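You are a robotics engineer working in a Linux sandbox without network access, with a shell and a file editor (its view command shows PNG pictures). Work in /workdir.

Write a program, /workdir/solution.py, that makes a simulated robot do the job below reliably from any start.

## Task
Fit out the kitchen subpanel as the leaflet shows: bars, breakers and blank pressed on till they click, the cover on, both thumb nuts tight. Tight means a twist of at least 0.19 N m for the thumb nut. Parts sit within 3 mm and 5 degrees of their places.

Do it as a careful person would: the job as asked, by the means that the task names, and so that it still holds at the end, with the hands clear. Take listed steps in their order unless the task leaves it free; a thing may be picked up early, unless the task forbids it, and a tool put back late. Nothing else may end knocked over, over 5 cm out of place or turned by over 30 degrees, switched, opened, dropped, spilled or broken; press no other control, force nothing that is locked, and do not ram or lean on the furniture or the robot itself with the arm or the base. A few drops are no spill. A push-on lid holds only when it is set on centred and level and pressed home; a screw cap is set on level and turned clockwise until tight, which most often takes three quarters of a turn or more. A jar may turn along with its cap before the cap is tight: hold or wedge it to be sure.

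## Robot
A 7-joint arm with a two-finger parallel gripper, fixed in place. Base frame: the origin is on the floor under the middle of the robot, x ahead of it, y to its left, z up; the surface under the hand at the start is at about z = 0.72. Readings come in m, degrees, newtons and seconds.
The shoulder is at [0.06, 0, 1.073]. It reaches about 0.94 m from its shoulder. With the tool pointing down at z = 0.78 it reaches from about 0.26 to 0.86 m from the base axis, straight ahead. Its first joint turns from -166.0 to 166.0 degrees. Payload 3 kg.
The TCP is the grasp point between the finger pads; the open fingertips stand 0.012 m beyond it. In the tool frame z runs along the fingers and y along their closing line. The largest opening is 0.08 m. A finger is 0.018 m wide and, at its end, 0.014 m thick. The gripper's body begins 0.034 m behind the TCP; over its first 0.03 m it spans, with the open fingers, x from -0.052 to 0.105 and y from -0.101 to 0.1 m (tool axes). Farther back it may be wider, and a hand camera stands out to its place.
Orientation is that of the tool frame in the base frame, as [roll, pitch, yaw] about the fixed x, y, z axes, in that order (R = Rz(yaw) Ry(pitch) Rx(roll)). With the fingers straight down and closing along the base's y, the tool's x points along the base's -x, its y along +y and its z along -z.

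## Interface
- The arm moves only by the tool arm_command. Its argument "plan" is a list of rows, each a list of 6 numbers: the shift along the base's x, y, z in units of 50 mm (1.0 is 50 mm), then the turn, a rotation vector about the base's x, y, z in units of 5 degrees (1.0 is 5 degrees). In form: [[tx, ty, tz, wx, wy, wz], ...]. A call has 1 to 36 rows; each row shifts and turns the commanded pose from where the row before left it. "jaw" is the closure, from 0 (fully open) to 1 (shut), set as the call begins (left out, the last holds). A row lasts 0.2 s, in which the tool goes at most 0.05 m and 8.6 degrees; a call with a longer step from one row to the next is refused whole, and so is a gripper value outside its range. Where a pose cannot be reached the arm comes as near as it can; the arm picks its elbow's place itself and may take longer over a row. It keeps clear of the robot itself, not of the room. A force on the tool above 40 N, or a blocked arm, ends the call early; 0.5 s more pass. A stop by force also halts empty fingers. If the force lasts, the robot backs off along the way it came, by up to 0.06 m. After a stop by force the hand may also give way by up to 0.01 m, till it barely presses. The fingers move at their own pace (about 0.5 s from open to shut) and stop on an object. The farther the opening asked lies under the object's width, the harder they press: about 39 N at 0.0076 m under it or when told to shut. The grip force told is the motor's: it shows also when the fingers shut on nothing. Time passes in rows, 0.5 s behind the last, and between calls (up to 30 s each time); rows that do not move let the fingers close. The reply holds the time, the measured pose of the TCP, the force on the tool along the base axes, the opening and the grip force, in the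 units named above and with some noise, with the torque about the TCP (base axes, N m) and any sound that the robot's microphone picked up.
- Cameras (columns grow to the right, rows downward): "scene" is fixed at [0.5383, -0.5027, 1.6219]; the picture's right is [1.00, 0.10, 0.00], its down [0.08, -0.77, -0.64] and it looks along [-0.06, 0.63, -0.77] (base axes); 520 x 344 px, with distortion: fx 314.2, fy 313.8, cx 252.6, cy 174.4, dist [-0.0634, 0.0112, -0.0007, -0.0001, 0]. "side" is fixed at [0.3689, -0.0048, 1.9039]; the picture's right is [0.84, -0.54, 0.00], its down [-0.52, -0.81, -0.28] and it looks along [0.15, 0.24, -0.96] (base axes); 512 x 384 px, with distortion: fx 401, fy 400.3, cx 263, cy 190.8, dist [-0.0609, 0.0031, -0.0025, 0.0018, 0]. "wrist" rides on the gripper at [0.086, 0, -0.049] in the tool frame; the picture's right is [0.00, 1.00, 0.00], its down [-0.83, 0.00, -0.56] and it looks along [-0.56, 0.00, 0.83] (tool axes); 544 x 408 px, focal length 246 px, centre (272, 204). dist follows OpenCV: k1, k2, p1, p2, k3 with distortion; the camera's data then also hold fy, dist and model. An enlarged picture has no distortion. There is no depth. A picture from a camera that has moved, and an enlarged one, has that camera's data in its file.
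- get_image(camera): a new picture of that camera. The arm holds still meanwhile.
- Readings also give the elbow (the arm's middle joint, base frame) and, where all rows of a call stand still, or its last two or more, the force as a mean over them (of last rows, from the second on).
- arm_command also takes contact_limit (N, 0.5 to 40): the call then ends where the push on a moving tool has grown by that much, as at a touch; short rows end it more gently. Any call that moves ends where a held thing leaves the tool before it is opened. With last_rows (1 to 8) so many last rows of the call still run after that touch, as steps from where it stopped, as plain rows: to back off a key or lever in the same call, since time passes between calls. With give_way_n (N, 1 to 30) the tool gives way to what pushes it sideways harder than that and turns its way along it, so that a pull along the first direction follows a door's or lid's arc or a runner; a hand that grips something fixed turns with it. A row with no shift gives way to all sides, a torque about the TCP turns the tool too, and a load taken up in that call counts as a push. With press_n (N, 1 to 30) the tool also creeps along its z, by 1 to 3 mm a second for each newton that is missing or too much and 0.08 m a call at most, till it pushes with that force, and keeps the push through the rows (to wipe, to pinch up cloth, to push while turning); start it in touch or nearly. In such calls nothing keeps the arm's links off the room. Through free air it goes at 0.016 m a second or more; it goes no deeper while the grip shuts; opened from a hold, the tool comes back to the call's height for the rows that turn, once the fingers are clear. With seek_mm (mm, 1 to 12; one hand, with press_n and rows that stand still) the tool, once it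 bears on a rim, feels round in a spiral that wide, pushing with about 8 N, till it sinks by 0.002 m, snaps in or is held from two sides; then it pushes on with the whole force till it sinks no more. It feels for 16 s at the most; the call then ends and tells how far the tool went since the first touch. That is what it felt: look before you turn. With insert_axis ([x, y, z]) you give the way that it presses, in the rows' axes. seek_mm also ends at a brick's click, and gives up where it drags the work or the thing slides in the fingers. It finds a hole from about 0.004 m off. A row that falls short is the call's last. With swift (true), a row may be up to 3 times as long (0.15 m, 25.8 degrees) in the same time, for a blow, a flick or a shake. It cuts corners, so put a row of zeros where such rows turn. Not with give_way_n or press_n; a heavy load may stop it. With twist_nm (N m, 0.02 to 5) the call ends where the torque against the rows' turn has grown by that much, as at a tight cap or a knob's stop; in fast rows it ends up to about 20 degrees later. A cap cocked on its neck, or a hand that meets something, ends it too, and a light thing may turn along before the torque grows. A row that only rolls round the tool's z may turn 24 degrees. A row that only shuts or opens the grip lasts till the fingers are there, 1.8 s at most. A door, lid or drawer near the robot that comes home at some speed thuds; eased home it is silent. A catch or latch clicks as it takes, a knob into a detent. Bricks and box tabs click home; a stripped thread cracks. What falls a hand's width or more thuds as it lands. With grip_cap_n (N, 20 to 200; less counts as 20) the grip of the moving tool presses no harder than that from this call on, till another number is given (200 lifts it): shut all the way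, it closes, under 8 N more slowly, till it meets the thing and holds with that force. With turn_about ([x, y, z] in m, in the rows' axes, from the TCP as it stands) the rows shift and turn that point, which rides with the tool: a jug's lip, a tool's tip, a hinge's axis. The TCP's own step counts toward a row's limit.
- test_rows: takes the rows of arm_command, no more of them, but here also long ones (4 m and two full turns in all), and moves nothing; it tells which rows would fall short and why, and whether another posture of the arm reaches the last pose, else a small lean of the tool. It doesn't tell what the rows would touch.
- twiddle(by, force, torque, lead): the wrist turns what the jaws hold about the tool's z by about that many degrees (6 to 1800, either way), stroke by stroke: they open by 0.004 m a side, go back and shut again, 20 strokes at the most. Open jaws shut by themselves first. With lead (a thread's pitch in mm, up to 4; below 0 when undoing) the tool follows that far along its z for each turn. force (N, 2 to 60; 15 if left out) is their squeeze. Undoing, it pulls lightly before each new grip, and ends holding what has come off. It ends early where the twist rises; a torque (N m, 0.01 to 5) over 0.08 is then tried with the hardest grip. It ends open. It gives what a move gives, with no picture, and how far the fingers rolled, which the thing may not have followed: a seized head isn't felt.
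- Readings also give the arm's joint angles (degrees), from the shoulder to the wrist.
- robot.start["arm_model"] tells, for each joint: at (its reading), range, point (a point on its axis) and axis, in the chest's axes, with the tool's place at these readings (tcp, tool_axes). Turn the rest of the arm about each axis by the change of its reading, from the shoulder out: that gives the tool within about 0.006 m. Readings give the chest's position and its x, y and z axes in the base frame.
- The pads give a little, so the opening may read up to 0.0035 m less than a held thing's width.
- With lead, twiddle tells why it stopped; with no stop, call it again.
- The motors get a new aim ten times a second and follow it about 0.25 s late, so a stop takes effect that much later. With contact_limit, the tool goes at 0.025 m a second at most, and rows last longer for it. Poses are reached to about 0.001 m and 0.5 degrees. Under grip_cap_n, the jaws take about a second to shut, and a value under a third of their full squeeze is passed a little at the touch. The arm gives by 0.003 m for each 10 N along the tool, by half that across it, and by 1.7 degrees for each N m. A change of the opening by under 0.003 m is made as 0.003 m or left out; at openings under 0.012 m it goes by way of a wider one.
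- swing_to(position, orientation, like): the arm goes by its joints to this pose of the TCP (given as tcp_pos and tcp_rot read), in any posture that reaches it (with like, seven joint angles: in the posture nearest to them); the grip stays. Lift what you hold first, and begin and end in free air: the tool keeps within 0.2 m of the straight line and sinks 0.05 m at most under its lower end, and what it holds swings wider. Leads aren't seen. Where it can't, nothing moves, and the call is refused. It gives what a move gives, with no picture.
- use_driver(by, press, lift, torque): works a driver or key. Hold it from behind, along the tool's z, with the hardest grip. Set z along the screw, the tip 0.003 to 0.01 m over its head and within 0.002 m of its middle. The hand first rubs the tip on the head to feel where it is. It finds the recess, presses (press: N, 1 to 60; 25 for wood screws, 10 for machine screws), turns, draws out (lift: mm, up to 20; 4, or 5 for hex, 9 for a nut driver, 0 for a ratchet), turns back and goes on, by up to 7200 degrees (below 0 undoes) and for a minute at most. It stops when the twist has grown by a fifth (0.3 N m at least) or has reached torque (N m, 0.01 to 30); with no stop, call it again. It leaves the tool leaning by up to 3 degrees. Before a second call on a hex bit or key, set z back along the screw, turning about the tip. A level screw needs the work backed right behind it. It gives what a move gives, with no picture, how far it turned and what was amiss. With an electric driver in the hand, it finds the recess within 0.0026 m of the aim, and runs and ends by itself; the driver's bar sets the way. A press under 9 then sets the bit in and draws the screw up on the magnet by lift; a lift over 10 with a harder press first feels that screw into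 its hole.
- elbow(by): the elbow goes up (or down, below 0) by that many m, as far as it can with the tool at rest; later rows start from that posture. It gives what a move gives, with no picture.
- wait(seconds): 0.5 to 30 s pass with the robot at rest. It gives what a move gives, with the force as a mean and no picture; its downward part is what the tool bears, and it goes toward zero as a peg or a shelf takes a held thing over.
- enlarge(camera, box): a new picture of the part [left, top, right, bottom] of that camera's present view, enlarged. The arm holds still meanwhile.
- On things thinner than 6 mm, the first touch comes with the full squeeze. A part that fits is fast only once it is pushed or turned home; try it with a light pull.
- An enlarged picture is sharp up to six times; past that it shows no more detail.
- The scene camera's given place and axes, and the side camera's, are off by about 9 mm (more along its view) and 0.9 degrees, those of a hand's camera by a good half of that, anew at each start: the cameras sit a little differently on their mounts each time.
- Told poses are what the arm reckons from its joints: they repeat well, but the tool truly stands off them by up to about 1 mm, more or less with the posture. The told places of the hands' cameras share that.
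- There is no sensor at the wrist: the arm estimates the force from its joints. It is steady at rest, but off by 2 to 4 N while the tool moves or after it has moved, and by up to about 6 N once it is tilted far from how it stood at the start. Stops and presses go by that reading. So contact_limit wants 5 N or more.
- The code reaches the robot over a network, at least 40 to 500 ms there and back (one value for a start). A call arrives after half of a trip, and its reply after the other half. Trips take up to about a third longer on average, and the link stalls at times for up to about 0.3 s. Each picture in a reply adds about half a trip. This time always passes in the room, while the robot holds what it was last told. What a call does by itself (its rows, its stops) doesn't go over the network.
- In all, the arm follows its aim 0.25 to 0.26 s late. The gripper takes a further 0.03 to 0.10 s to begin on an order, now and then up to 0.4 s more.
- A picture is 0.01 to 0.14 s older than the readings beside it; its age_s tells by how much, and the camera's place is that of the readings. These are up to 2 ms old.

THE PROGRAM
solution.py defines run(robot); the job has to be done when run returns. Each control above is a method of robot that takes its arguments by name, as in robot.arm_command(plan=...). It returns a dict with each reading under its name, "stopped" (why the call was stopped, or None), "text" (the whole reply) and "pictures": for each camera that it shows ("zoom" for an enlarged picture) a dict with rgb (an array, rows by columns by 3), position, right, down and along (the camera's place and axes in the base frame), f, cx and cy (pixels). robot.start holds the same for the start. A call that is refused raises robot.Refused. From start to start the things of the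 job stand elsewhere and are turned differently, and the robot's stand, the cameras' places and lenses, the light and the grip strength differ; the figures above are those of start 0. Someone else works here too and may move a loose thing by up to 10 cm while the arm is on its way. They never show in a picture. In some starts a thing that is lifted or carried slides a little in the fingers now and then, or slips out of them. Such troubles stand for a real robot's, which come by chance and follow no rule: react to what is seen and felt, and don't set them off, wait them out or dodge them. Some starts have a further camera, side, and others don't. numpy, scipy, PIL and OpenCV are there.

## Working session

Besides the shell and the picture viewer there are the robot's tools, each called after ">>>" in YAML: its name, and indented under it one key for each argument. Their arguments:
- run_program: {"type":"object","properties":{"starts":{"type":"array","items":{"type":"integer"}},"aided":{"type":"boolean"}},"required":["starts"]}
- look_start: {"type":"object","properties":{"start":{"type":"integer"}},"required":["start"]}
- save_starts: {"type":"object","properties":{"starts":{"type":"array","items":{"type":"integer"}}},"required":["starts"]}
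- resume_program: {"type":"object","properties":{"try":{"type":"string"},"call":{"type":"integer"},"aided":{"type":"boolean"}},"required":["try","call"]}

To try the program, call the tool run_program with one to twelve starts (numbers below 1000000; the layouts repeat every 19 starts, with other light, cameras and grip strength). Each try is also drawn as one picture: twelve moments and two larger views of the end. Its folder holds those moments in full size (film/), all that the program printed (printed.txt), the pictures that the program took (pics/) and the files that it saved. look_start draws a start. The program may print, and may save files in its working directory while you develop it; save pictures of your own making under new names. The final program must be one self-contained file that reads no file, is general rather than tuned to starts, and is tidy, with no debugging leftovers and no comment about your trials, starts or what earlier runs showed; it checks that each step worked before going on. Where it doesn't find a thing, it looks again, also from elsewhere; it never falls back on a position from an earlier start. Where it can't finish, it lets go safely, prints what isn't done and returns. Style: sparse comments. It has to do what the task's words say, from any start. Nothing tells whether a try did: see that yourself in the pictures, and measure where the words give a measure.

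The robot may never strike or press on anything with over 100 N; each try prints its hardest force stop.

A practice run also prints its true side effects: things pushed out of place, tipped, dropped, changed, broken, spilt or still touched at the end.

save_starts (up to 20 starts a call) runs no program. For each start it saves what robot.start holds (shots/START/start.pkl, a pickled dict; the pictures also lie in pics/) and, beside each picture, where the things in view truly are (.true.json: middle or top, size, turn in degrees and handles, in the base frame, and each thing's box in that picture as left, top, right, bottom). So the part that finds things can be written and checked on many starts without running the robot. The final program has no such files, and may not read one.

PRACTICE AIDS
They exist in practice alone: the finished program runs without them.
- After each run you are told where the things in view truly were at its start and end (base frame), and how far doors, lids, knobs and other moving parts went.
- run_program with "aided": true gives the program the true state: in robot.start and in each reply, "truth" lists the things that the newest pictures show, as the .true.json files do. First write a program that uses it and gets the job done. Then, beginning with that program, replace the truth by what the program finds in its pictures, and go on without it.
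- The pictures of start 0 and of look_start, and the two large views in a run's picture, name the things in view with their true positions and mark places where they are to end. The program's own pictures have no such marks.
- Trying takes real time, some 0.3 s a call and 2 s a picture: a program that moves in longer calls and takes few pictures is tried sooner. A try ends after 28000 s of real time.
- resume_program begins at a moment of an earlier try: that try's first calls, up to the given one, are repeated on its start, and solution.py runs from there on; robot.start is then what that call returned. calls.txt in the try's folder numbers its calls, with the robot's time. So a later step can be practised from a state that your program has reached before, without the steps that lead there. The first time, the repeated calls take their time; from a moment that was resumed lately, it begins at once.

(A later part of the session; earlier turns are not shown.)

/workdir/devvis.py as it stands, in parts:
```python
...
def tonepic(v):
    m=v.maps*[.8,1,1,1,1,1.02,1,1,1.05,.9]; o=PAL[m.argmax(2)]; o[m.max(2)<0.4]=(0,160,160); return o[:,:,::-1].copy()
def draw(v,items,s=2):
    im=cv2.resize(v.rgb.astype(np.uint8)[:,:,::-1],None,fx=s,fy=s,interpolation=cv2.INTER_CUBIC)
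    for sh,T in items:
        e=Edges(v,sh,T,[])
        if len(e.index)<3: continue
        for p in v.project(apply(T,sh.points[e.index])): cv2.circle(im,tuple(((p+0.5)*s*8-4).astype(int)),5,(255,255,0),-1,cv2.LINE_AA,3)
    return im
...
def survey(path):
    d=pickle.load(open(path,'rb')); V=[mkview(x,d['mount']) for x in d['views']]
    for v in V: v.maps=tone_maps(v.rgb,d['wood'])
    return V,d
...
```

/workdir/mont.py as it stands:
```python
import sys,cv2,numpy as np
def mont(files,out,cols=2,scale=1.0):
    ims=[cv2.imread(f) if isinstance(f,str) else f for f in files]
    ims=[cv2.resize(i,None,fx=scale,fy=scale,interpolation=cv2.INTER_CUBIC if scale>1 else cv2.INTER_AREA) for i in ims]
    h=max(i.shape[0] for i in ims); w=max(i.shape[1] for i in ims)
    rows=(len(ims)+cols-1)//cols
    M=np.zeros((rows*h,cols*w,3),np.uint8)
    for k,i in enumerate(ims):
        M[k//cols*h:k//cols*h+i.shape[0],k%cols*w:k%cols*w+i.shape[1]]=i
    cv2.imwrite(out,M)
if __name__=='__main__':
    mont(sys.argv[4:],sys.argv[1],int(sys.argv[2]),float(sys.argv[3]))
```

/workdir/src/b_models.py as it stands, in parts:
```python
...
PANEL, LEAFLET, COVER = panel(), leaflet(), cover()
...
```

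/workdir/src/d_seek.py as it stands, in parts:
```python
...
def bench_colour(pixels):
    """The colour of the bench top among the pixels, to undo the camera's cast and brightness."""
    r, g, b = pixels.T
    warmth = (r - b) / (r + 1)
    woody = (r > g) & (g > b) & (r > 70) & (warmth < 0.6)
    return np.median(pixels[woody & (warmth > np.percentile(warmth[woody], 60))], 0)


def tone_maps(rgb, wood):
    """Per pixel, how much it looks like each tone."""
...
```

>>> run_program:
  starts: [3,4,5,6,7,8,9,10]

```text
start 3: the program ran to its end; ended at 72 s after 50 calls; force stops 0; side effects: none; picture: runs/010_start3/film.png
truly, at the start (base frame, m): subpanel cover middle [0.158, -0.606, 0.737], turned 53.0 degrees; neutral bar middle [0.556, 0.013, 0.728], turned -86.0 degrees; ground bar middle [0.683, -0.074, 0.728], turned -23.0 degrees; double breaker middle [0.673, -0.361, 0.745], turned -117.0 degrees; red breaker middle [0.411, -0.132, 0.754], turned 136.0 degrees; blue breaker middle [0.647, 0.142, 0.732], turned 107.0 degrees; yellow breaker middle [0.554, -0.218, 0.754], turned 35.0 degrees; yellow breaker middle [0.879, -0.138, 0.732], turned -91.0 degrees; red breaker middle [0.581, -0.115, 0.732], turned -1.0 degrees; blue breaker middle [0.779, 0.038, 0.732], turned 116.0 degrees; thumb nut middle [0.465, -0.009, 0.728], turned -49.0 degrees; thumb nut middle [0.198, -0.282, 0.728], turned 151.0 degrees; filler blank middle [0.625, -0.283, 0.732], turned 56.0 degrees
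truly, at the end (base frame, m): subpanel cover middle [0.158, -0.606, 0.737], turned 53.0 degrees; neutral bar middle [0.556, 0.013, 0.728], turned -86.0 degrees; ground bar middle [0.683, -0.074, 0.728], turned -23.0 degrees; double breaker middle [0.673, -0.361, 0.745], turned -117.0 degrees; red breaker middle [0.411, -0.132, 0.754], turned 136.0 degrees; blue breaker middle [0.647, 0.142, 0.732], turned 107.0 degrees; yellow breaker middle [0.554, -0.218, 0.754], turned 35.0 degrees; yellow breaker middle [0.879, -0.138, 0.732], turned -91.0 degrees; red breaker middle [0.581, -0.115, 0.732], turned -1.0 degrees; blue breaker middle [0.779, 0.038, 0.732], turned 116.0 degrees; thumb nut middle [0.465, -0.009, 0.728], turned -49.0 degrees; thumb nut middle [0.198, -0.282, 0.728], turned 151.0 degrees; filler blank middle [0.625, -0.283, 0.732], turned 56.0 degrees
[np.float64(0.54)]
cal 7 1 [-2.4  1.8 -7.8 -0.1  0.2 -0.2] [ 403.  -332.4  720.4] -135.03 [0.006 0.624]
6 70 72.3

start 4: the program ran to its end; ended at 69 s after 46 calls; force stops 0; side effects: none; picture: runs/010_start4/film.png
truly, at the start (base frame, m): subpanel cover middle [0.661, -0.213, 0.737], turned 8.0 degrees; neutral bar middle [0.656, 0.597, 0.728], turned 25.0 degrees; ground bar middle [0.766, 0.443, 0.728], turned 0.0 degrees; double breaker middle [0.731, 0.363, 0.754], turned -94.0 degrees; red breaker middle [0.638, 0.336, 0.732], turned 116.0 degrees; blue breaker middle [0.619, 0.455, 0.732], turned -104.0 degrees; yellow breaker middle [0.451, 0.479, 0.732], turned -9.0 degrees; yellow breaker middle [0.522, 0.412, 0.732], turned -128.0 degrees; red breaker middle [0.417, 0.331, 0.732], turned -158.0 degrees; blue breaker middle [0.788, 0.221, 0.732], turned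 33.0 degrees; thumb nut middle [0.453, 0.235, 0.728], turned 147.0 degrees; thumb nut middle [0.457, -0.029, 0.728], turned 167.0 degrees; filler blank middle [0.476, 0.606, 0.732], turned -103.0 degrees
truly, at the end (base frame, m): subpanel cover middle [0.661, -0.213, 0.737], turned 8.0 degrees; neutral bar middle [0.656, 0.597, 0.728], turned 25.0 degrees; ground bar middle [0.766, 0.443, 0.728], turned 0.0 degrees; double breaker middle [0.731, 0.363, 0.754], turned -94.0 degrees; red breaker middle [0.638, 0.336, 0.732], turned 116.0 degrees; blue breaker middle [0.619, 0.455, 0.732], turned -104.0 degrees; yellow breaker middle [0.451, 0.479, 0.732], turned -9.0 degrees; yellow breaker middle [0.522, 0.412, 0.732], turned -128.0 degrees; red breaker middle [0.417, 0.331, 0.732], turned -158.0 degrees; blue breaker middle [0.788, 0.221, 0.732], turned 33.0 degrees; thumb nut middle [0.453, 0.235, 0.728], turned 147.0 degrees; thumb nut middle [0.457, -0.029, 0.728], turned 167.0 degrees; filler blank middle [0.476, 0.606, 0.732], turned -103.0 degrees
[np.float64(0.63)]
cal 7 1 [ 0.5 -3.8 -4.8 -0.  -0.4  0.1] [619.4  99.6 719.7] -90.06 [0.007 0.222]
5 66 69.0

start 5: the program ran to its end; ended at 67 s after 49 calls; force stops 0; side effects: none; picture: runs/010_start5/film.png
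truly, at the start (base frame, m): subpanel cover middle [0.781, 0.167, 0.737], turned 137.0 degrees; neutral bar middle [-0.001, 0.564, 0.728], turned -63.0 degrees; ground bar middle [-0.022, 0.49, 0.728], turned -45.0 degrees; double breaker middle [0.152, 0.738, 0.745], turned -76.0 degrees; red breaker middle [0.276, 0.606, 0.732], turned -32.0 degrees; blue breaker middle [0.198, 0.272, 0.732], turned -56.0 degrees; yellow breaker middle [0.225, 0.508, 0.732], turned -90.0 degrees; yellow breaker middle [0.114, 0.439, 0.732], turned -56.0 degrees; red breaker middle [0.083, 0.62, 0.732], turned 133.0 degrees; blue breaker middle [0.337, 0.791, 0.732], turned 53.0 degrees; thumb nut middle [0.347, 0.194, 0.728], turned -26.0 degrees; thumb nut middle [0.205, 0.389, 0.728], turned 162.0 degrees; filler blank middle [0.481, 0.518, 0.732], turned 119.0 degrees
truly, at the end (base frame, m): subpanel cover middle [0.781, 0.167, 0.737], turned 137.0 degrees; neutral bar middle [-0.001, 0.564, 0.728], turned -63.0 degrees; ground bar middle [-0.022, 0.49, 0.728], turned -45.0 degrees; double breaker middle [0.152, 0.738, 0.745], turned -76.0 degrees; red breaker middle [0.276, 0.606, 0.732], turned -32.0 degrees; blue breaker middle [0.198, 0.272, 0.732], turned -56.0 degrees; yellow breaker middle [0.225, 0.508, 0.732], turned -90.0 degrees; yellow breaker middle [0.114, 0.439, 0.732], turned -56.0 degrees; red breaker middle [0.083, 0.62, 0.732], turned 133.0 degrees; blue breaker middle [0.337, 0.791, 0.732], turned 53.0 degrees; thumb nut middle [0.347, 0.194, 0.728], turned -26.0 degrees; thumb nut middle [0.205, 0.389, 0.728], turned 162.0 degrees; filler blank middle [0.481, 0.518, 0.732], turned 119.0 degrees
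[np.float64(0.63)]
cal 7 1 [ 0.8  3.4 -6.7 -0.1 -0.2 -0.2] [402.7 332.1 720.2] -45.04 [0.002 0.29 ]
6 64 67.2

start 6: the program ran to its end; ended at 67 s after 47 calls; force stops 0; side effects: none; picture: runs/010_start6/film.png
truly, at the start (base frame, m): subpanel cover middle [0.883, 0.058, 0.737], turned 81.0 degrees; neutral bar middle [0.218, 0.635, 0.728], turned -127.0 degrees; ground bar middle [0.26, 0.54, 0.728], turned 99.0 degrees; double breaker middle [0.421, 0.539, 0.745], turned 178.0 degrees; red breaker middle [0.593, 0.471, 0.732], turned 30.0 degrees; blue breaker middle [0.385, 0.66, 0.732], turned -157.0 degrees; yellow breaker middle [0.199, 0.4, 0.732], turned 59.0 degrees; yellow breaker middle [0.39, 0.387, 0.754], turned -52.0 degrees; red breaker middle [0.115, 0.544, 0.732], turned 30.0 degrees; blue breaker middle [0.293, 0.333, 0.732], turned 177.0 degrees; thumb nut middle [0.413, 0.159, 0.728], turned -144.0 degrees; thumb nut middle [0.361, 0.434, 0.728], turned -122.0 degrees; filler blank middle [0.418, 0.795, 0.732], turned 139.0 degrees
truly, at the end (base frame, m): subpanel cover middle [0.883, 0.058, 0.737], turned 81.0 degrees; neutral bar middle [0.218, 0.635, 0.728], turned -127.0 degrees; ground bar middle [0.26, 0.54, 0.728], turned 99.0 degrees; double breaker middle [0.421, 0.539, 0.745], turned 178.0 degrees; red breaker middle [0.593, 0.471, 0.732], turned 30.0 degrees; blue breaker middle [0.385, 0.66, 0.732], turned -157.0 degrees; yellow breaker middle [0.199, 0.4, 0.732], turned 59.0 degrees; yellow breaker middle [0.39, 0.387, 0.754], turned -52.0 degrees; red breaker middle [0.115, 0.544, 0.732], turned 30.0 degrees; blue breaker middle [0.293, 0.333, 0.732], turned 177.0 degrees; thumb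 nut middle [0.413, 0.159, 0.728], turned -144.0 degrees; thumb nut middle [0.361, 0.434, 0.728], turned -122.0 degrees; filler blank middle [0.418, 0.795, 0.732], turned 139.0 degrees
[np.float64(0.69)]
cal 7 1 [-0.8 -3.  -1.4 -0.3  0.6  0. ] [544.3 261.3 720.6] -44.96 [0.005 0.181]
5 67 66.5

start 7: the program ran to its end; ended at 77 s after 49 calls; force stops 0; side effects: none; picture: runs/010_start7/film.png
truly, at the start (base frame, m): subpanel cover middle [0.814, -0.093, 0.737], turned 35.0 degrees; neutral bar middle [0.198, 0.527, 0.728], turned -47.0 degrees; ground bar middle [0.161, 0.487, 0.728], turned -56.0 degrees; double breaker middle [0.352, 0.654, 0.745], turned 44.0 degrees; red breaker middle [0.117, 0.405, 0.732], turned -166.0 degrees; blue breaker middle [0.31, 0.532, 0.732], turned 133.0 degrees; yellow breaker middle [0.342, 0.368, 0.732], turned 70.0 degrees; yellow breaker middle [0.418, 0.479, 0.732], turned -58.0 degrees; red breaker middle [0.254, 0.277, 0.732], turned -78.0 degrees; blue breaker middle [0.457, 0.404, 0.732], turned 161.0 degrees; thumb nut middle [0.655, 0.038, 0.728], turned 120.0 degrees; thumb nut middle [0.418, 0.322, 0.728], turned 139.0 degrees; filler blank middle [0.483, 0.618, 0.732], turned 22.0 degrees
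truly, at the end (base frame, m): subpanel cover middle [0.814, -0.093, 0.737], turned 35.0 degrees; neutral bar middle [0.198, 0.527, 0.728], turned -47.0 degrees; ground bar middle [0.161, 0.487, 0.728], turned -56.0 degrees; double breaker middle [0.352, 0.654, 0.745], turned 44.0 degrees; red breaker middle [0.117, 0.405, 0.732], turned -166.0 degrees; blue breaker middle [0.31, 0.532, 0.732], turned 133.0 degrees; yellow breaker middle [0.342, 0.368, 0.732], turned 70.0 degrees; yellow breaker middle [0.418, 0.479, 0.732], turned -58.0 degrees; red breaker middle [0.254, 0.277, 0.732], turned -78.0 degrees; blue breaker middle [0.457, 0.404, 0.732], turned 161.0 degrees; thumb nut middle [0.655, 0.038, 0.728], turned 120.0 degrees; thumb nut middle [0.418, 0.322, 0.728], turned 139.0 degrees; filler blank middle [0.483, 0.618, 0.732], turned 22.0 degrees
[np.float64(0.53)]
cal 8 0 [0. 0. 0. 0. 0. 0.] [552.2 189.8 719.1] -44.04 [0. 0.]
5 74 76.6

start 8: the program ran to its end; ended at 70 s after 51 calls; force stops 0; side effects: none; picture: runs/010_start8/film.png
truly, at the start (base frame, m): subpanel cover middle [0.769, 0.061, 0.737], turned 27.0 degrees; neutral bar middle [0.294, 0.776, 0.728], turned 11.0 degrees; ground bar middle [0.207, 0.564, 0.728], turned 70.0 degrees; double breaker middle [0.327, 0.501, 0.745], turned 74.0 degrees; red breaker middle [0.559, 0.493, 0.732], turned 27.0 degrees; blue breaker middle [0.081, 0.424, 0.732], turned -131.0 degrees; yellow breaker middle [0.056, 0.627, 0.732], turned -23.0 degrees; yellow breaker middle [0.345, 0.631, 0.732], turned -169.0 degrees; red breaker middle [0.264, 0.295, 0.732], turned -24.0 degrees; blue breaker middle [0.256, 0.428, 0.732], turned 51.0 degrees; thumb nut middle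 [0.655, 0.346, 0.728], turned 7.0 degrees; thumb nut middle [0.184, 0.38, 0.728], turned -76.0 degrees; filler blank middle [0.148, 0.728, 0.732], turned -130.0 degrees
truly, at the end (base frame, m): subpanel cover middle [0.769, 0.061, 0.737], turned 27.0 degrees; neutral bar middle [0.294, 0.776, 0.728], turned 11.0 degrees; ground bar middle [0.207, 0.564, 0.728], turned 70.0 degrees; double breaker middle [0.327, 0.501, 0.745], turned 74.0 degrees; red breaker middle [0.559, 0.493, 0.732], turned 27.0 degrees; blue breaker middle [0.081, 0.424, 0.732], turned -131.0 degrees; yellow breaker middle [0.056, 0.627, 0.732], turned -23.0 degrees; yellow breaker middle [0.345, 0.631, 0.732], turned -169.0 degrees; red breaker middle [0.264, 0.295, 0.732], turned -24.0 degrees; blue breaker middle [0.256, 0.428, 0.732], turned 51.0 degrees; thumb nut middle [0.655, 0.346, 0.728], turned 7.0 degrees; thumb nut middle [0.184, 0.38, 0.728], turned -76.0 degrees; filler blank middle [0.148, 0.728, 0.732], turned -130.0 degrees
[np.float64(0.72), np.float64(0.62)]
cal 7 1 [ 1.2 -1.3  1.   0.5 -0.1  0.2] [473.6 333.2 719.7] -44.95 [0.006 0.406]
6 70 69.7

start 9: the program crashed; ended at 38 s after 20 calls; force stops 0; side effects: none; picture: runs/010_start9/film.png
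truly, at the start (base frame, m): subpanel cover middle [0.909, 0.026, 0.737], turned 122.0 degrees; neutral bar middle [0.233, 0.43, 0.728], turned -41.0 degrees; ground bar middle [0.307, 0.49, 0.728], turned 71.0 degrees; double breaker middle [0.554, 0.524, 0.745], turned -57.0 degrees; red breaker middle [0.306, 0.635, 0.732], turned -143.0 degrees; blue breaker middle [0.534, 0.684, 0.732], turned 144.0 degrees; yellow breaker middle [0.398, 0.355, 0.732], turned -162.0 degrees; yellow breaker middle [0.461, 0.443, 0.732], turned -101.0 degrees; red breaker middle [0.417, 0.576, 0.732], turned -20.0 degrees; blue breaker middle [0.317, 0.388, 0.754], turned -41.0 degrees; thumb nut middle [0.562, 0.113, 0.728], turned 138.0 degrees; thumb nut middle [0.43, 0.209, 0.728], turned 118.0 degrees; filler blank middle [0.389, 0.715, 0.732], turned 136.0 degrees
truly, at the end (base frame, m): subpanel cover middle [0.909, 0.026, 0.737], turned 122.0 degrees; neutral bar middle [0.233, 0.43, 0.728], turned -41.0 degrees; ground bar middle [0.307, 0.49, 0.728], turned 71.0 degrees; double breaker middle [0.554, 0.524, 0.745], turned -57.0 degrees; red breaker middle [0.306, 0.635, 0.732], turned -143.0 degrees; blue breaker middle [0.534, 0.684, 0.732], turned 144.0 degrees; yellow breaker middle [0.398, 0.355, 0.732], turned -162.0 degrees; yellow breaker middle [0.461, 0.443, 0.732], turned -101.0 degrees; red breaker middle [0.417, 0.576, 0.732], turned -20.0 degrees; blue breaker middle [0.317, 0.388, 0.754], turned -41.0 degrees; thumb nut middle [0.562, 0.113, 0.728], turned 138.0 degrees; thumb nut middle [0.43, 0.209, 0.728], turned 118.0 degrees; filler blank middle [0.389, 0.715, 0.732], turned 136.0 degrees; subpanel leaflet middle [0.911, 0.491, 0.853], turned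 -36.0 degrees
[np.float64(0.65)]
Traceback (most recent call last):
  File "solution.py", line 895, in run
    W=j.panel_views(); dump('raw',V+W,n=len(V),panel=P0,wood=j.wood)
  File "solution.py", line 867, in panel_views
    self.travel(T)
    ~~~~~~~~~~~^^^
  File "solution.py", line 831, in travel
    raise Trouble('no free way')
<run_path>.Trouble: no free way

start 10: the program ran to its end; ended at 72 s after 49 calls; force stops 0; side effects: none; picture: runs/010_start10/film.png
truly, at the start (base frame, m): subpanel cover middle [0.678, 0.116, 0.737], turned -141.0 degrees; neutral bar middle [-0.062, 0.589, 0.728], turned -166.0 degrees; ground bar middle [0.05, 0.539, 0.73], turned 34.0 degrees; double breaker middle [0.506, 0.515, 0.745], turned 78.0 degrees; red breaker middle [0.291, 0.501, 0.754], turned -61.0 degrees; blue breaker middle [0.199, 0.506, 0.732], turned 160.0 degrees; yellow breaker middle [0.332, 0.675, 0.732], turned 38.0 degrees; yellow breaker middle [0.087, 0.718, 0.732], turned -80.0 degrees; red breaker middle [0.114, 0.445, 0.754], turned -41.0 degrees; blue breaker middle [0.17, 0.403, 0.732], turned 161.0 degrees; thumb nut middle [0.255, 0.231, 0.728], turned 11.0 degrees; thumb nut middle [0.363, 0.175, 0.728], turned 123.0 degrees; filler blank middle [0.216, 0.626, 0.732], turned 93.0 degrees
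truly, at the end (base frame, m): subpanel cover middle [0.678, 0.116, 0.737], turned -141.0 degrees; neutral bar middle [-0.062, 0.589, 0.728], turned -166.0 degrees; ground bar middle [0.05, 0.539, 0.73], turned 34.0 degrees; double breaker middle [0.506, 0.515, 0.745], turned 78.0 degrees; red breaker middle [0.291, 0.501, 0.754], turned -61.0 degrees; blue breaker middle [0.199, 0.506, 0.732], turned 160.0 degrees; yellow breaker middle [0.332, 0.675, 0.732], turned 38.0 degrees; yellow breaker middle [0.087, 0.718, 0.732], turned -80.0 degrees; red breaker middle [0.114, 0.445, 0.754], turned -41.0 degrees; blue breaker middle [0.17, 0.403, 0.732], turned 161.0 degrees; thumb nut middle [0.255, 0.231, 0.728], turned 11.0 degrees; thumb nut middle [0.363, 0.175, 0.728], turned 123.0 degrees; filler blank middle [0.216, 0.626, 0.732], turned 93.0 degrees
[np.float64(0.64), np.float64(0.57)]
cal 7 1 [-2.2  3.7  6.1  0.4  0.3 -0.3] [403.1 331.7 720.5] -45.05 [0.002 0.436]
6 68 72.2
```

>>> run_program:
  starts: [11,12,13,14,15,16,17,18]

```text
start 11: the program ran to its end; ended at 76 s after 49 calls; force stops 0; side effects: none; picture: runs/011_start11/film.png
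truly, at the start (base frame, m): subpanel cover middle [0.777, 0.106, 0.737], turned 102.0 degrees; neutral bar middle [0.257, 0.717, 0.73], turned 49.0 degrees; ground bar middle [0.04, 0.645, 0.728], turned -68.0 degrees; double breaker middle [0.435, 0.536, 0.745], turned -109.0 degrees; red breaker middle [0.094, 0.74, 0.732], turned -28.0 degrees; blue breaker middle [-0.078, 0.618, 0.732], turned 172.0 degrees; yellow breaker middle [0.201, 0.473, 0.732], turned -17.0 degrees; yellow breaker middle [0.0, 0.514, 0.732], turned -12.0 degrees; red breaker middle [0.307, 0.617, 0.732], turned -55.0 degrees; blue breaker middle [0.127, 0.566, 0.732], turned 151.0 degrees; thumb nut middle [0.089, 0.486, 0.728], turned -150.0 degrees; thumb nut middle [0.22, 0.289, 0.728], turned -61.0 degrees; filler blank middle [0.316, 0.82, 0.732], turned -130.0 degrees
truly, at the end (base frame, m): subpanel cover middle [0.777, 0.106, 0.737], turned 102.0 degrees; neutral bar middle [0.257, 0.717, 0.73], turned 49.0 degrees; ground bar middle [0.04, 0.645, 0.728], turned -68.0 degrees; double breaker middle [0.435, 0.536, 0.745], turned -109.0 degrees; red breaker middle [0.094, 0.74, 0.732], turned -28.0 degrees; blue breaker middle [-0.078, 0.618, 0.732], turned 172.0 degrees; yellow breaker middle [0.201, 0.473, 0.732], turned -17.0 degrees; yellow breaker middle [0.0, 0.514, 0.732], turned -12.0 degrees; red breaker middle [0.307, 0.617, 0.732], turned -55.0 degrees; blue breaker middle [0.127, 0.566, 0.732], turned 151.0 degrees; thumb nut middle [0.089, 0.486, 0.728], turned -150.0 degrees; thumb nut middle [0.22, 0.289, 0.728], turned -61.0 degrees; filler blank middle [0.316, 0.82, 0.732], turned -130.0 degrees
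[np.float64(0.76)]
cal 7 1 [-3.8  1.5  0.2  0.2  0.3  0.1] [402.9 332.6 720.1] -44.97 [0.001 0.455]
6 62 75.2

start 12: the program ran to its end; ended at 72 s after 53 calls; force stops 0; side effects: none; picture: runs/011_start12/film.png
truly, at the start (base frame, m): subpanel cover middle [0.747, 0.124, 0.737], turned 128.0 degrees; neutral bar middle [0.445, 0.632, 0.728], turned 83.0 degrees; ground bar middle [0.248, 0.613, 0.728], turned -48.0 degrees; double breaker middle [0.343, 0.513, 0.745], turned 139.0 degrees; red breaker middle [0.547, 0.489, 0.732], turned 72.0 degrees; blue breaker middle [0.135, 0.584, 0.732], turned 75.0 degrees; yellow breaker middle [0.204, 0.384, 0.732], turned 150.0 degrees; yellow breaker middle [0.173, 0.752, 0.732], turned -108.0 degrees; red breaker middle [0.009, 0.622, 0.732], turned -126.0 degrees; blue breaker middle [0.215, 0.473, 0.732], turned -25.0 degrees; thumb nut middle [0.397, 0.181, 0.728], turned -16.0 degrees; thumb nut middle [0.277, 0.298, 0.728], turned 139.0 degrees; filler blank middle [0.425, 0.755, 0.732], turned -155.0 degrees
truly, at the end (base frame, m): subpanel cover middle [0.747, 0.124, 0.737], turned 128.0 degrees; neutral bar middle [0.445, 0.632, 0.728], turned 83.0 degrees; ground bar middle [0.248, 0.613, 0.728], turned -48.0 degrees; double breaker middle [0.343, 0.513, 0.745], turned 139.0 degrees; red breaker middle [0.547, 0.489, 0.732], turned 72.0 degrees; blue breaker middle [0.135, 0.584, 0.732], turned 75.0 degrees; yellow breaker middle [0.204, 0.384, 0.732], turned 150.0 degrees; yellow breaker middle [0.173, 0.752, 0.732], turned -108.0 degrees; red breaker middle [0.009, 0.622, 0.732], turned -126.0 degrees; blue breaker middle [0.215, 0.473, 0.732], turned -25.0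 degrees; thumb nut middle [0.397, 0.181, 0.728], turned -16.0 degrees; thumb nut middle [0.277, 0.298, 0.728], turned 139.0 degrees; filler blank middle [0.425, 0.755, 0.732], turned -155.0 degrees
[np.float64(0.65)]
cal 7 1 [ 0.6 -1.  -8.5 -0.4  0.2  0.1] [473.2 332.1 720.3] -45.09 [0.004 0.275]
6 65 72.1

start 13: the program crashed; ended at 17 s after 15 calls; force stops 0; side effects: none; picture: runs/011_start13/film.png
truly, at the start (base frame, m): subpanel cover middle [0.773, 0.028, 0.737], turned -155.0 degrees; neutral bar middle [0.3, 0.696, 0.728], turned 46.0 degrees; ground bar middle [0.231, 0.517, 0.728], turned 78.0 degrees; double breaker middle [0.405, 0.576, 0.745], turned 145.0 degrees; red breaker middle [0.474, 0.485, 0.732], turned -75.0 degrees; blue breaker middle [0.216, 0.317, 0.732], turned 145.0 degrees; yellow breaker middle [0.566, 0.374, 0.754], turned -122.0 degrees; yellow breaker middle [0.287, 0.223, 0.732], turned 64.0 degrees; red breaker middle [0.116, 0.438, 0.732], turned -142.0 degrees; blue breaker middle [0.154, 0.581, 0.732], turned 167.0 degrees; thumb nut middle [0.346, 0.156, 0.728], turned 140.0 degrees; thumb nut middle [0.291, 0.363, 0.728], turned 78.0 degrees; filler blank middle [0.097, 0.659, 0.732], turned -116.0 degrees
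truly, at the end (base frame, m): subpanel cover middle [0.773, 0.028, 0.737], turned -155.0 degrees; neutral bar middle [0.3, 0.696, 0.728], turned 46.0 degrees; ground bar middle [0.231, 0.517, 0.728], turned 78.0 degrees; double breaker middle [0.405, 0.576, 0.745], turned 145.0 degrees; red breaker middle [0.474, 0.485, 0.732], turned -75.0 degrees; blue breaker middle [0.216, 0.317, 0.732], turned 145.0 degrees; yellow breaker middle [0.566, 0.374, 0.754], turned -122.0 degrees; yellow breaker middle [0.287, 0.223, 0.732], turned 64.0 degrees; red breaker middle [0.116, 0.438, 0.732], turned -142.0 degrees; blue breaker middle [0.154, 0.581, 0.732], turned 167.0 degrees; thumb nut middle [0.346, 0.156, 0.728], turned 140.0 degrees; thumb nut middle [0.291, 0.363, 0.728], turned 78.0 degrees; filler blank middle [0.097, 0.659, 0.732], turned -116.0 degrees
[]
Traceback (most recent call last):
  File "solution.py", line 894, in run
    f=seek(V,PANEL,[],0.72,2); print([round(x[0],2) for x in f]); j.panel=f[0][1]; P0=j.panel
                                                                          ~^^^
IndexError: list index out of range

start 14: the program ran to its end; ended at 73 s after 51 calls; force stops 0; side effects: none; picture: runs/011_start14/film.png
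truly, at the start (base frame, m): subpanel cover middle [0.202, -0.522, 0.737], turned -168.0 degrees; neutral bar middle [0.891, -0.021, 0.728], turned 164.0 degrees; ground bar middle [0.589, 0.094, 0.728], turned -135.0 degrees; double breaker middle [0.402, -0.11, 0.745], turned -21.0 degrees; red breaker middle [0.705, 0.147, 0.732], turned 169.0 degrees; blue breaker middle [0.73, -0.263, 0.732], turned 136.0 degrees; yellow breaker middle [0.737, -0.007, 0.732], turned 48.0 degrees; yellow breaker middle [0.668, -0.109, 0.732], turned 15.0 degrees; red breaker middle [0.819, 0.096, 0.732], turned -157.0 degrees; blue breaker middle [0.458, 0.007, 0.732], turned 119.0 degrees; thumb nut middle [0.275, -0.248, 0.728], turned -99.0 degrees; thumb nut middle [0.547, -0.08, 0.728], turned -144.0 degrees; filler blank middle [0.596, 0.02, 0.732], turned -52.0 degrees
truly, at the end (base frame, m): subpanel cover middle [0.202, -0.522, 0.737], turned -168.0 degrees; neutral bar middle [0.891, -0.021, 0.728], turned 164.0 degrees; ground bar middle [0.589, 0.094, 0.728], turned -135.0 degrees; double breaker middle [0.402, -0.11, 0.745], turned -21.0 degrees; red breaker middle [0.705, 0.147, 0.732], turned 169.0 degrees; blue breaker middle [0.73, -0.263, 0.732], turned 136.0 degrees; yellow breaker middle [0.737, -0.007, 0.732], turned 48.0 degrees; yellow breaker middle [0.668, -0.109, 0.732], turned 15.0 degrees; red breaker middle [0.819, 0.096, 0.732], turned -157.0 degrees; blue breaker middle [0.458, 0.007, 0.732], turned 119.0 degrees; thumb nut middle [0.275, -0.248, 0.728], turned -99.0 degrees; thumb nut middle [0.547, -0.08, 0.728], turned -144.0 degrees; filler blank middle [0.596, 0.02, 0.732], turned -52.0 degrees
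[np.float64(0.6)]
cal 7 1 [-4.8 -1.5 -5.2 -0.4 -0.2  0.1] [ 473.5 -261.9  720.6] -135.04 [0.021 0.137]
6 64 72.7

start 15: the program ran to its end; ended at 90 s after 49 calls; force stops 0; side effects: none; picture: runs/011_start15/film.png
truly, at the start (base frame, m): subpanel cover middle [0.509, -0.239, 0.737], turned -165.0 degrees; neutral bar middle [0.507, 0.554, 0.728], turned -102.0 degrees; ground bar middle [0.405, 0.474, 0.728], turned 97.0 degrees; double breaker middle [0.764, 0.244, 0.745], turned 23.0 degrees; red breaker middle [0.689, 0.507, 0.732], turned -43.0 degrees; blue breaker middle [0.485, 0.315, 0.732], turned 112.0 degrees; yellow breaker middle [0.416, 0.611, 0.732], turned 168.0 degrees; yellow breaker middle [0.473, 0.425, 0.732], turned 4.0 degrees; red breaker middle [0.646, 0.303, 0.732], turned -85.0 degrees; blue breaker middle [0.321, 0.405, 0.732], turned -157.0 degrees; thumb nut middle [0.374, 0.239, 0.728], turned 72.0 degrees; thumb nut middle [0.385, 0.129, 0.728], turned -74.0 degrees; filler blank middle [0.617, 0.389, 0.732], turned -146.0 degrees
truly, at the end (base frame, m): subpanel cover middle [0.509, -0.239, 0.737], turned -165.0 degrees; neutral bar middle [0.507, 0.554, 0.728], turned -102.0 degrees; ground bar middle [0.405, 0.474, 0.728], turned 97.0 degrees; double breaker middle [0.764, 0.244, 0.745], turned 23.0 degrees; red breaker middle [0.689, 0.507, 0.732], turned -43.0 degrees; blue breaker middle [0.485, 0.315, 0.732], turned 112.0 degrees; yellow breaker middle [0.416, 0.611, 0.732], turned 168.0 degrees; yellow breaker middle [0.473, 0.425, 0.732], turned 4.0 degrees; red breaker middle [0.646, 0.303, 0.732], turned -85.0 degrees; blue breaker middle [0.321, 0.405, 0.732], turned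 -157.0 degrees; thumb nut middle [0.374, 0.239, 0.728], turned 72.0 degrees; thumb nut middle [0.385, 0.129, 0.728], turned -74.0 degrees; filler blank middle [0.617, 0.389, 0.732], turned -146.0 degrees
[np.float64(0.65), np.float64(0.57)]
cal 7 1 [-3.2  0.1 -2.3 -0.2  0.3 -0.1] [519.3  99.5 720. ] -90.04 [0.001 0.318]
6 71 89.1

start 16: the program ran to its end; ended at 73 s after 49 calls; force stops 0; side effects: none; picture: runs/011_start16/film.png
truly, at the start (base frame, m): subpanel cover middle [0.586, 0.213, 0.737], turned 40.0 degrees; neutral bar middle [0.21, 0.692, 0.728], turned 114.0 degrees; ground bar middle [0.136, 0.823, 0.728], turned 50.0 degrees; double breaker middle [0.307, 0.784, 0.745], turned 61.0 degrees; red breaker middle [0.365, 0.643, 0.732], turned 141.0 degrees; blue breaker middle [-0.025, 0.465, 0.732], turned -126.0 degrees; yellow breaker middle [0.1, 0.389, 0.732], turned -8.0 degrees; yellow breaker middle [0.116, 0.637, 0.732], turned 30.0 degrees; red breaker middle [-0.082, 0.634, 0.732], turned 178.0 degrees; blue breaker middle [0.056, 0.534, 0.732], turned -85.0 degrees; thumb nut middle [0.333, 0.173, 0.728], turned -70.0 degrees; thumb nut middle [0.207, 0.318, 0.728], turned -35.0 degrees; filler blank middle [0.022, 0.728, 0.732], turned -78.0 degrees
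truly, at the end (base frame, m): subpanel cover middle [0.586, 0.213, 0.737], turned 40.0 degrees; neutral bar middle [0.21, 0.692, 0.728], turned 114.0 degrees; ground bar middle [0.136, 0.823, 0.728], turned 50.0 degrees; double breaker middle [0.307, 0.784, 0.745], turned 61.0 degrees; red breaker middle [0.365, 0.643, 0.732], turned 141.0 degrees; blue breaker middle [-0.025, 0.465, 0.732], turned -126.0 degrees; yellow breaker middle [0.1, 0.389, 0.732], turned -8.0 degrees; yellow breaker middle [0.116, 0.637, 0.732], turned 30.0 degrees; red breaker middle [-0.082, 0.634, 0.732], turned 178.0 degrees; blue breaker middle [0.056, 0.534, 0.732], turned -85.0 degrees; thumb nut middle [0.333, 0.173, 0.728], turned -70.0 degrees; thumb nut middle [0.207, 0.318, 0.728], turned -35.0 degrees; filler blank middle [0.022, 0.728, 0.732], turned -78.0 degrees
[np.float64(0.7)]
cal 7 1 [-1.7 -4.1 -1.4  0.2  0.1  0.4] [332.4 402.9 720.2] -45.0 [0.007 0.405]
6 59 72.8

start 17: the program ran to its end; ended at 88 s after 50 calls; force stops 0; side effects: none; picture: runs/011_start17/film.png
truly, at the start (base frame, m): subpanel cover middle [0.494, -0.428, 0.737], turned 78.0 degrees; neutral bar middle [0.404, 0.213, 0.728], turned 62.0 degrees; ground bar middle [0.539, 0.44, 0.728], turned 108.0 degrees; double breaker middle [0.845, 0.147, 0.745], turned 5.0 degrees; red breaker middle [0.393, 0.347, 0.732], turned -40.0 degrees; blue breaker middle [0.716, 0.141, 0.732], turned 169.0 degrees; yellow breaker middle [0.383, 0.461, 0.732], turned -100.0 degrees; yellow breaker middle [0.638, 0.159, 0.732], turned -102.0 degrees; red breaker middle [0.636, 0.327, 0.732], turned 147.0 degrees; blue breaker middle [0.36, 0.061, 0.732], turned 3.0 degrees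; thumb nut middle [0.368, -0.109, 0.728], turned 64.0 degrees; thumb nut middle [0.335, 0.166, 0.728], turned -101.0 degrees; filler blank middle [0.526, 0.178, 0.732], turned -134.0 degrees
truly, at the end (base frame, m): subpanel cover middle [0.494, -0.428, 0.737], turned 78.0 degrees; neutral bar middle [0.404, 0.213, 0.728], turned 62.0 degrees; ground bar middle [0.539, 0.44, 0.728], turned 108.0 degrees; double breaker middle [0.845, 0.147, 0.745], turned 5.0 degrees; red breaker middle [0.393, 0.347, 0.732], turned -40.0 degrees; blue breaker middle [0.716, 0.141, 0.732], turned 169.0 degrees; yellow breaker middle [0.383, 0.461, 0.732], turned -100.0 degrees; yellow breaker middle [0.638, 0.159, 0.732], turned -102.0 degrees; red breaker middle [0.636, 0.327, 0.732], turned 147.0 degrees; blue breaker middle [0.36, 0.061, 0.732], turned 3.0 degrees; thumb nut middle [0.368, -0.109, 0.728], turned 64.0 degrees; thumb nut middle [0.335, 0.166, 0.728], turned -101.0 degrees; filler blank middle [0.526, 0.178, 0.732], turned -134.0 degrees
[np.float64(0.65)]
cal 7 1 [ 3.6 -6.6 -5.5 -0.4  0.3 -0.2] [519.8 -49.9 719.9] -89.97 [0.006 0.358]
6 69 87.0

start 18: the program ran to its end; ended at 66 s after 49 calls; force stops 0; side effects: none; picture: runs/011_start18/film.png
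truly, at the start (base frame, m): subpanel cover middle [0.64, -0.371, 0.737], turned -97.0 degrees; neutral bar middle [0.662, 0.521, 0.728], turned 151.0 degrees; ground bar middle [0.403, 0.404, 0.728], turned 0.0 degrees; double breaker middle [0.479, 0.529, 0.745], turned 104.0 degrees; red breaker middle [0.395, 0.319, 0.732], turned 127.0 degrees; blue breaker middle [0.333, 0.072, 0.732], turned -143.0 degrees; yellow breaker middle [0.378, 0.199, 0.732], turned 161.0 degrees; yellow breaker middle [0.678, -0.037, 0.732], turned 159.0 degrees; red breaker middle [0.529, 0.275, 0.732], turned -102.0 degrees; blue breaker middle [0.699, 0.161, 0.732], turned -148.0 degrees; thumb nut middle [0.306, 0.176, 0.728], turned -48.0 degrees; thumb nut middle [0.338, -0.113, 0.728], turned -100.0 degrees; filler blank middle [0.654, 0.34, 0.732], turned -45.0 degrees
truly, at the end (base frame, m): subpanel cover middle [0.64, -0.371, 0.737], turned -97.0 degrees; neutral bar middle [0.662, 0.521, 0.728], turned 151.0 degrees; ground bar middle [0.403, 0.404, 0.728], turned 0.0 degrees; double breaker middle [0.479, 0.529, 0.745], turned 104.0 degrees; red breaker middle [0.395, 0.319, 0.732], turned 127.0 degrees; blue breaker middle [0.333, 0.072, 0.732], turned -143.0 degrees; yellow breaker middle [0.378, 0.199, 0.732], turned 161.0 degrees; yellow breaker middle [0.678, -0.037, 0.732], turned 159.0 degrees; red breaker middle [0.529, 0.275, 0.732], turned -102.0 degrees; blue breaker middle [0.699, 0.161, 0.732], turned -148.0 degrees; thumb nut middle [0.306, 0.176, 0.728], turned -48.0 degrees; thumb nut middle [0.338, -0.113, 0.728], turned -100.0 degrees; filler blank middle [0.654, 0.34, 0.732], turned -45.0 degrees
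[np.float64(0.7)]
cal 7 1 [-3.5  1.2 -2.7 -0.   0.3 -0. ] [ 5.208e+02 -2.000e-01  7.200e+02] -90.07 [0.001 0.096]
6 63 66.0
```

```bash
cd /workdir && ls runs/011_start13/pics | head -30; python3 - <<'E'
exec(open('/workdir/devvis.py').read())
V,d=survey('runs/010_start7/survey.pkl'); print(d['n'])
ims=[draw(V[i],[(PANEL.shape,d['panel'])],1) for i in (8,10)]+[tonepic(V[10])]
F=sorted(glob.glob('runs/011_start13/pics/*wrist.png')); P=[cv2.imread(f)[:,:,::-1].astype(np.float32) for f in F]
w=bench_colour(np.vstack([p.reshape(-1,3) for p in P])); print(w,len(F))
v=V[0]; v.maps=tone_maps(P[3],w)
ims+=[cv2.imread(F[3]),tonepic(v),cv2.imread(sorted(glob.glob('runs/010_start9/pics/*.png'))[-1])]
mont(ims,'v/a.png',3,0.8)
E
```

```text
000_scene.json
000_scene.png
000_side.json
000_side.png
000_wrist.json
000_wrist.png
003_wrist.json
003_wrist.png
006_wrist.json
006_wrist.png
008_wrist.json
008_wrist.png
010_wrist.json
010_wrist.png
013_wrist.json
013_wrist.png
015_wrist.json
015_wrist.png
017_wrist.json
017_wrist.png
(7, 8, 5)
[147. 127.  98.] 8
```

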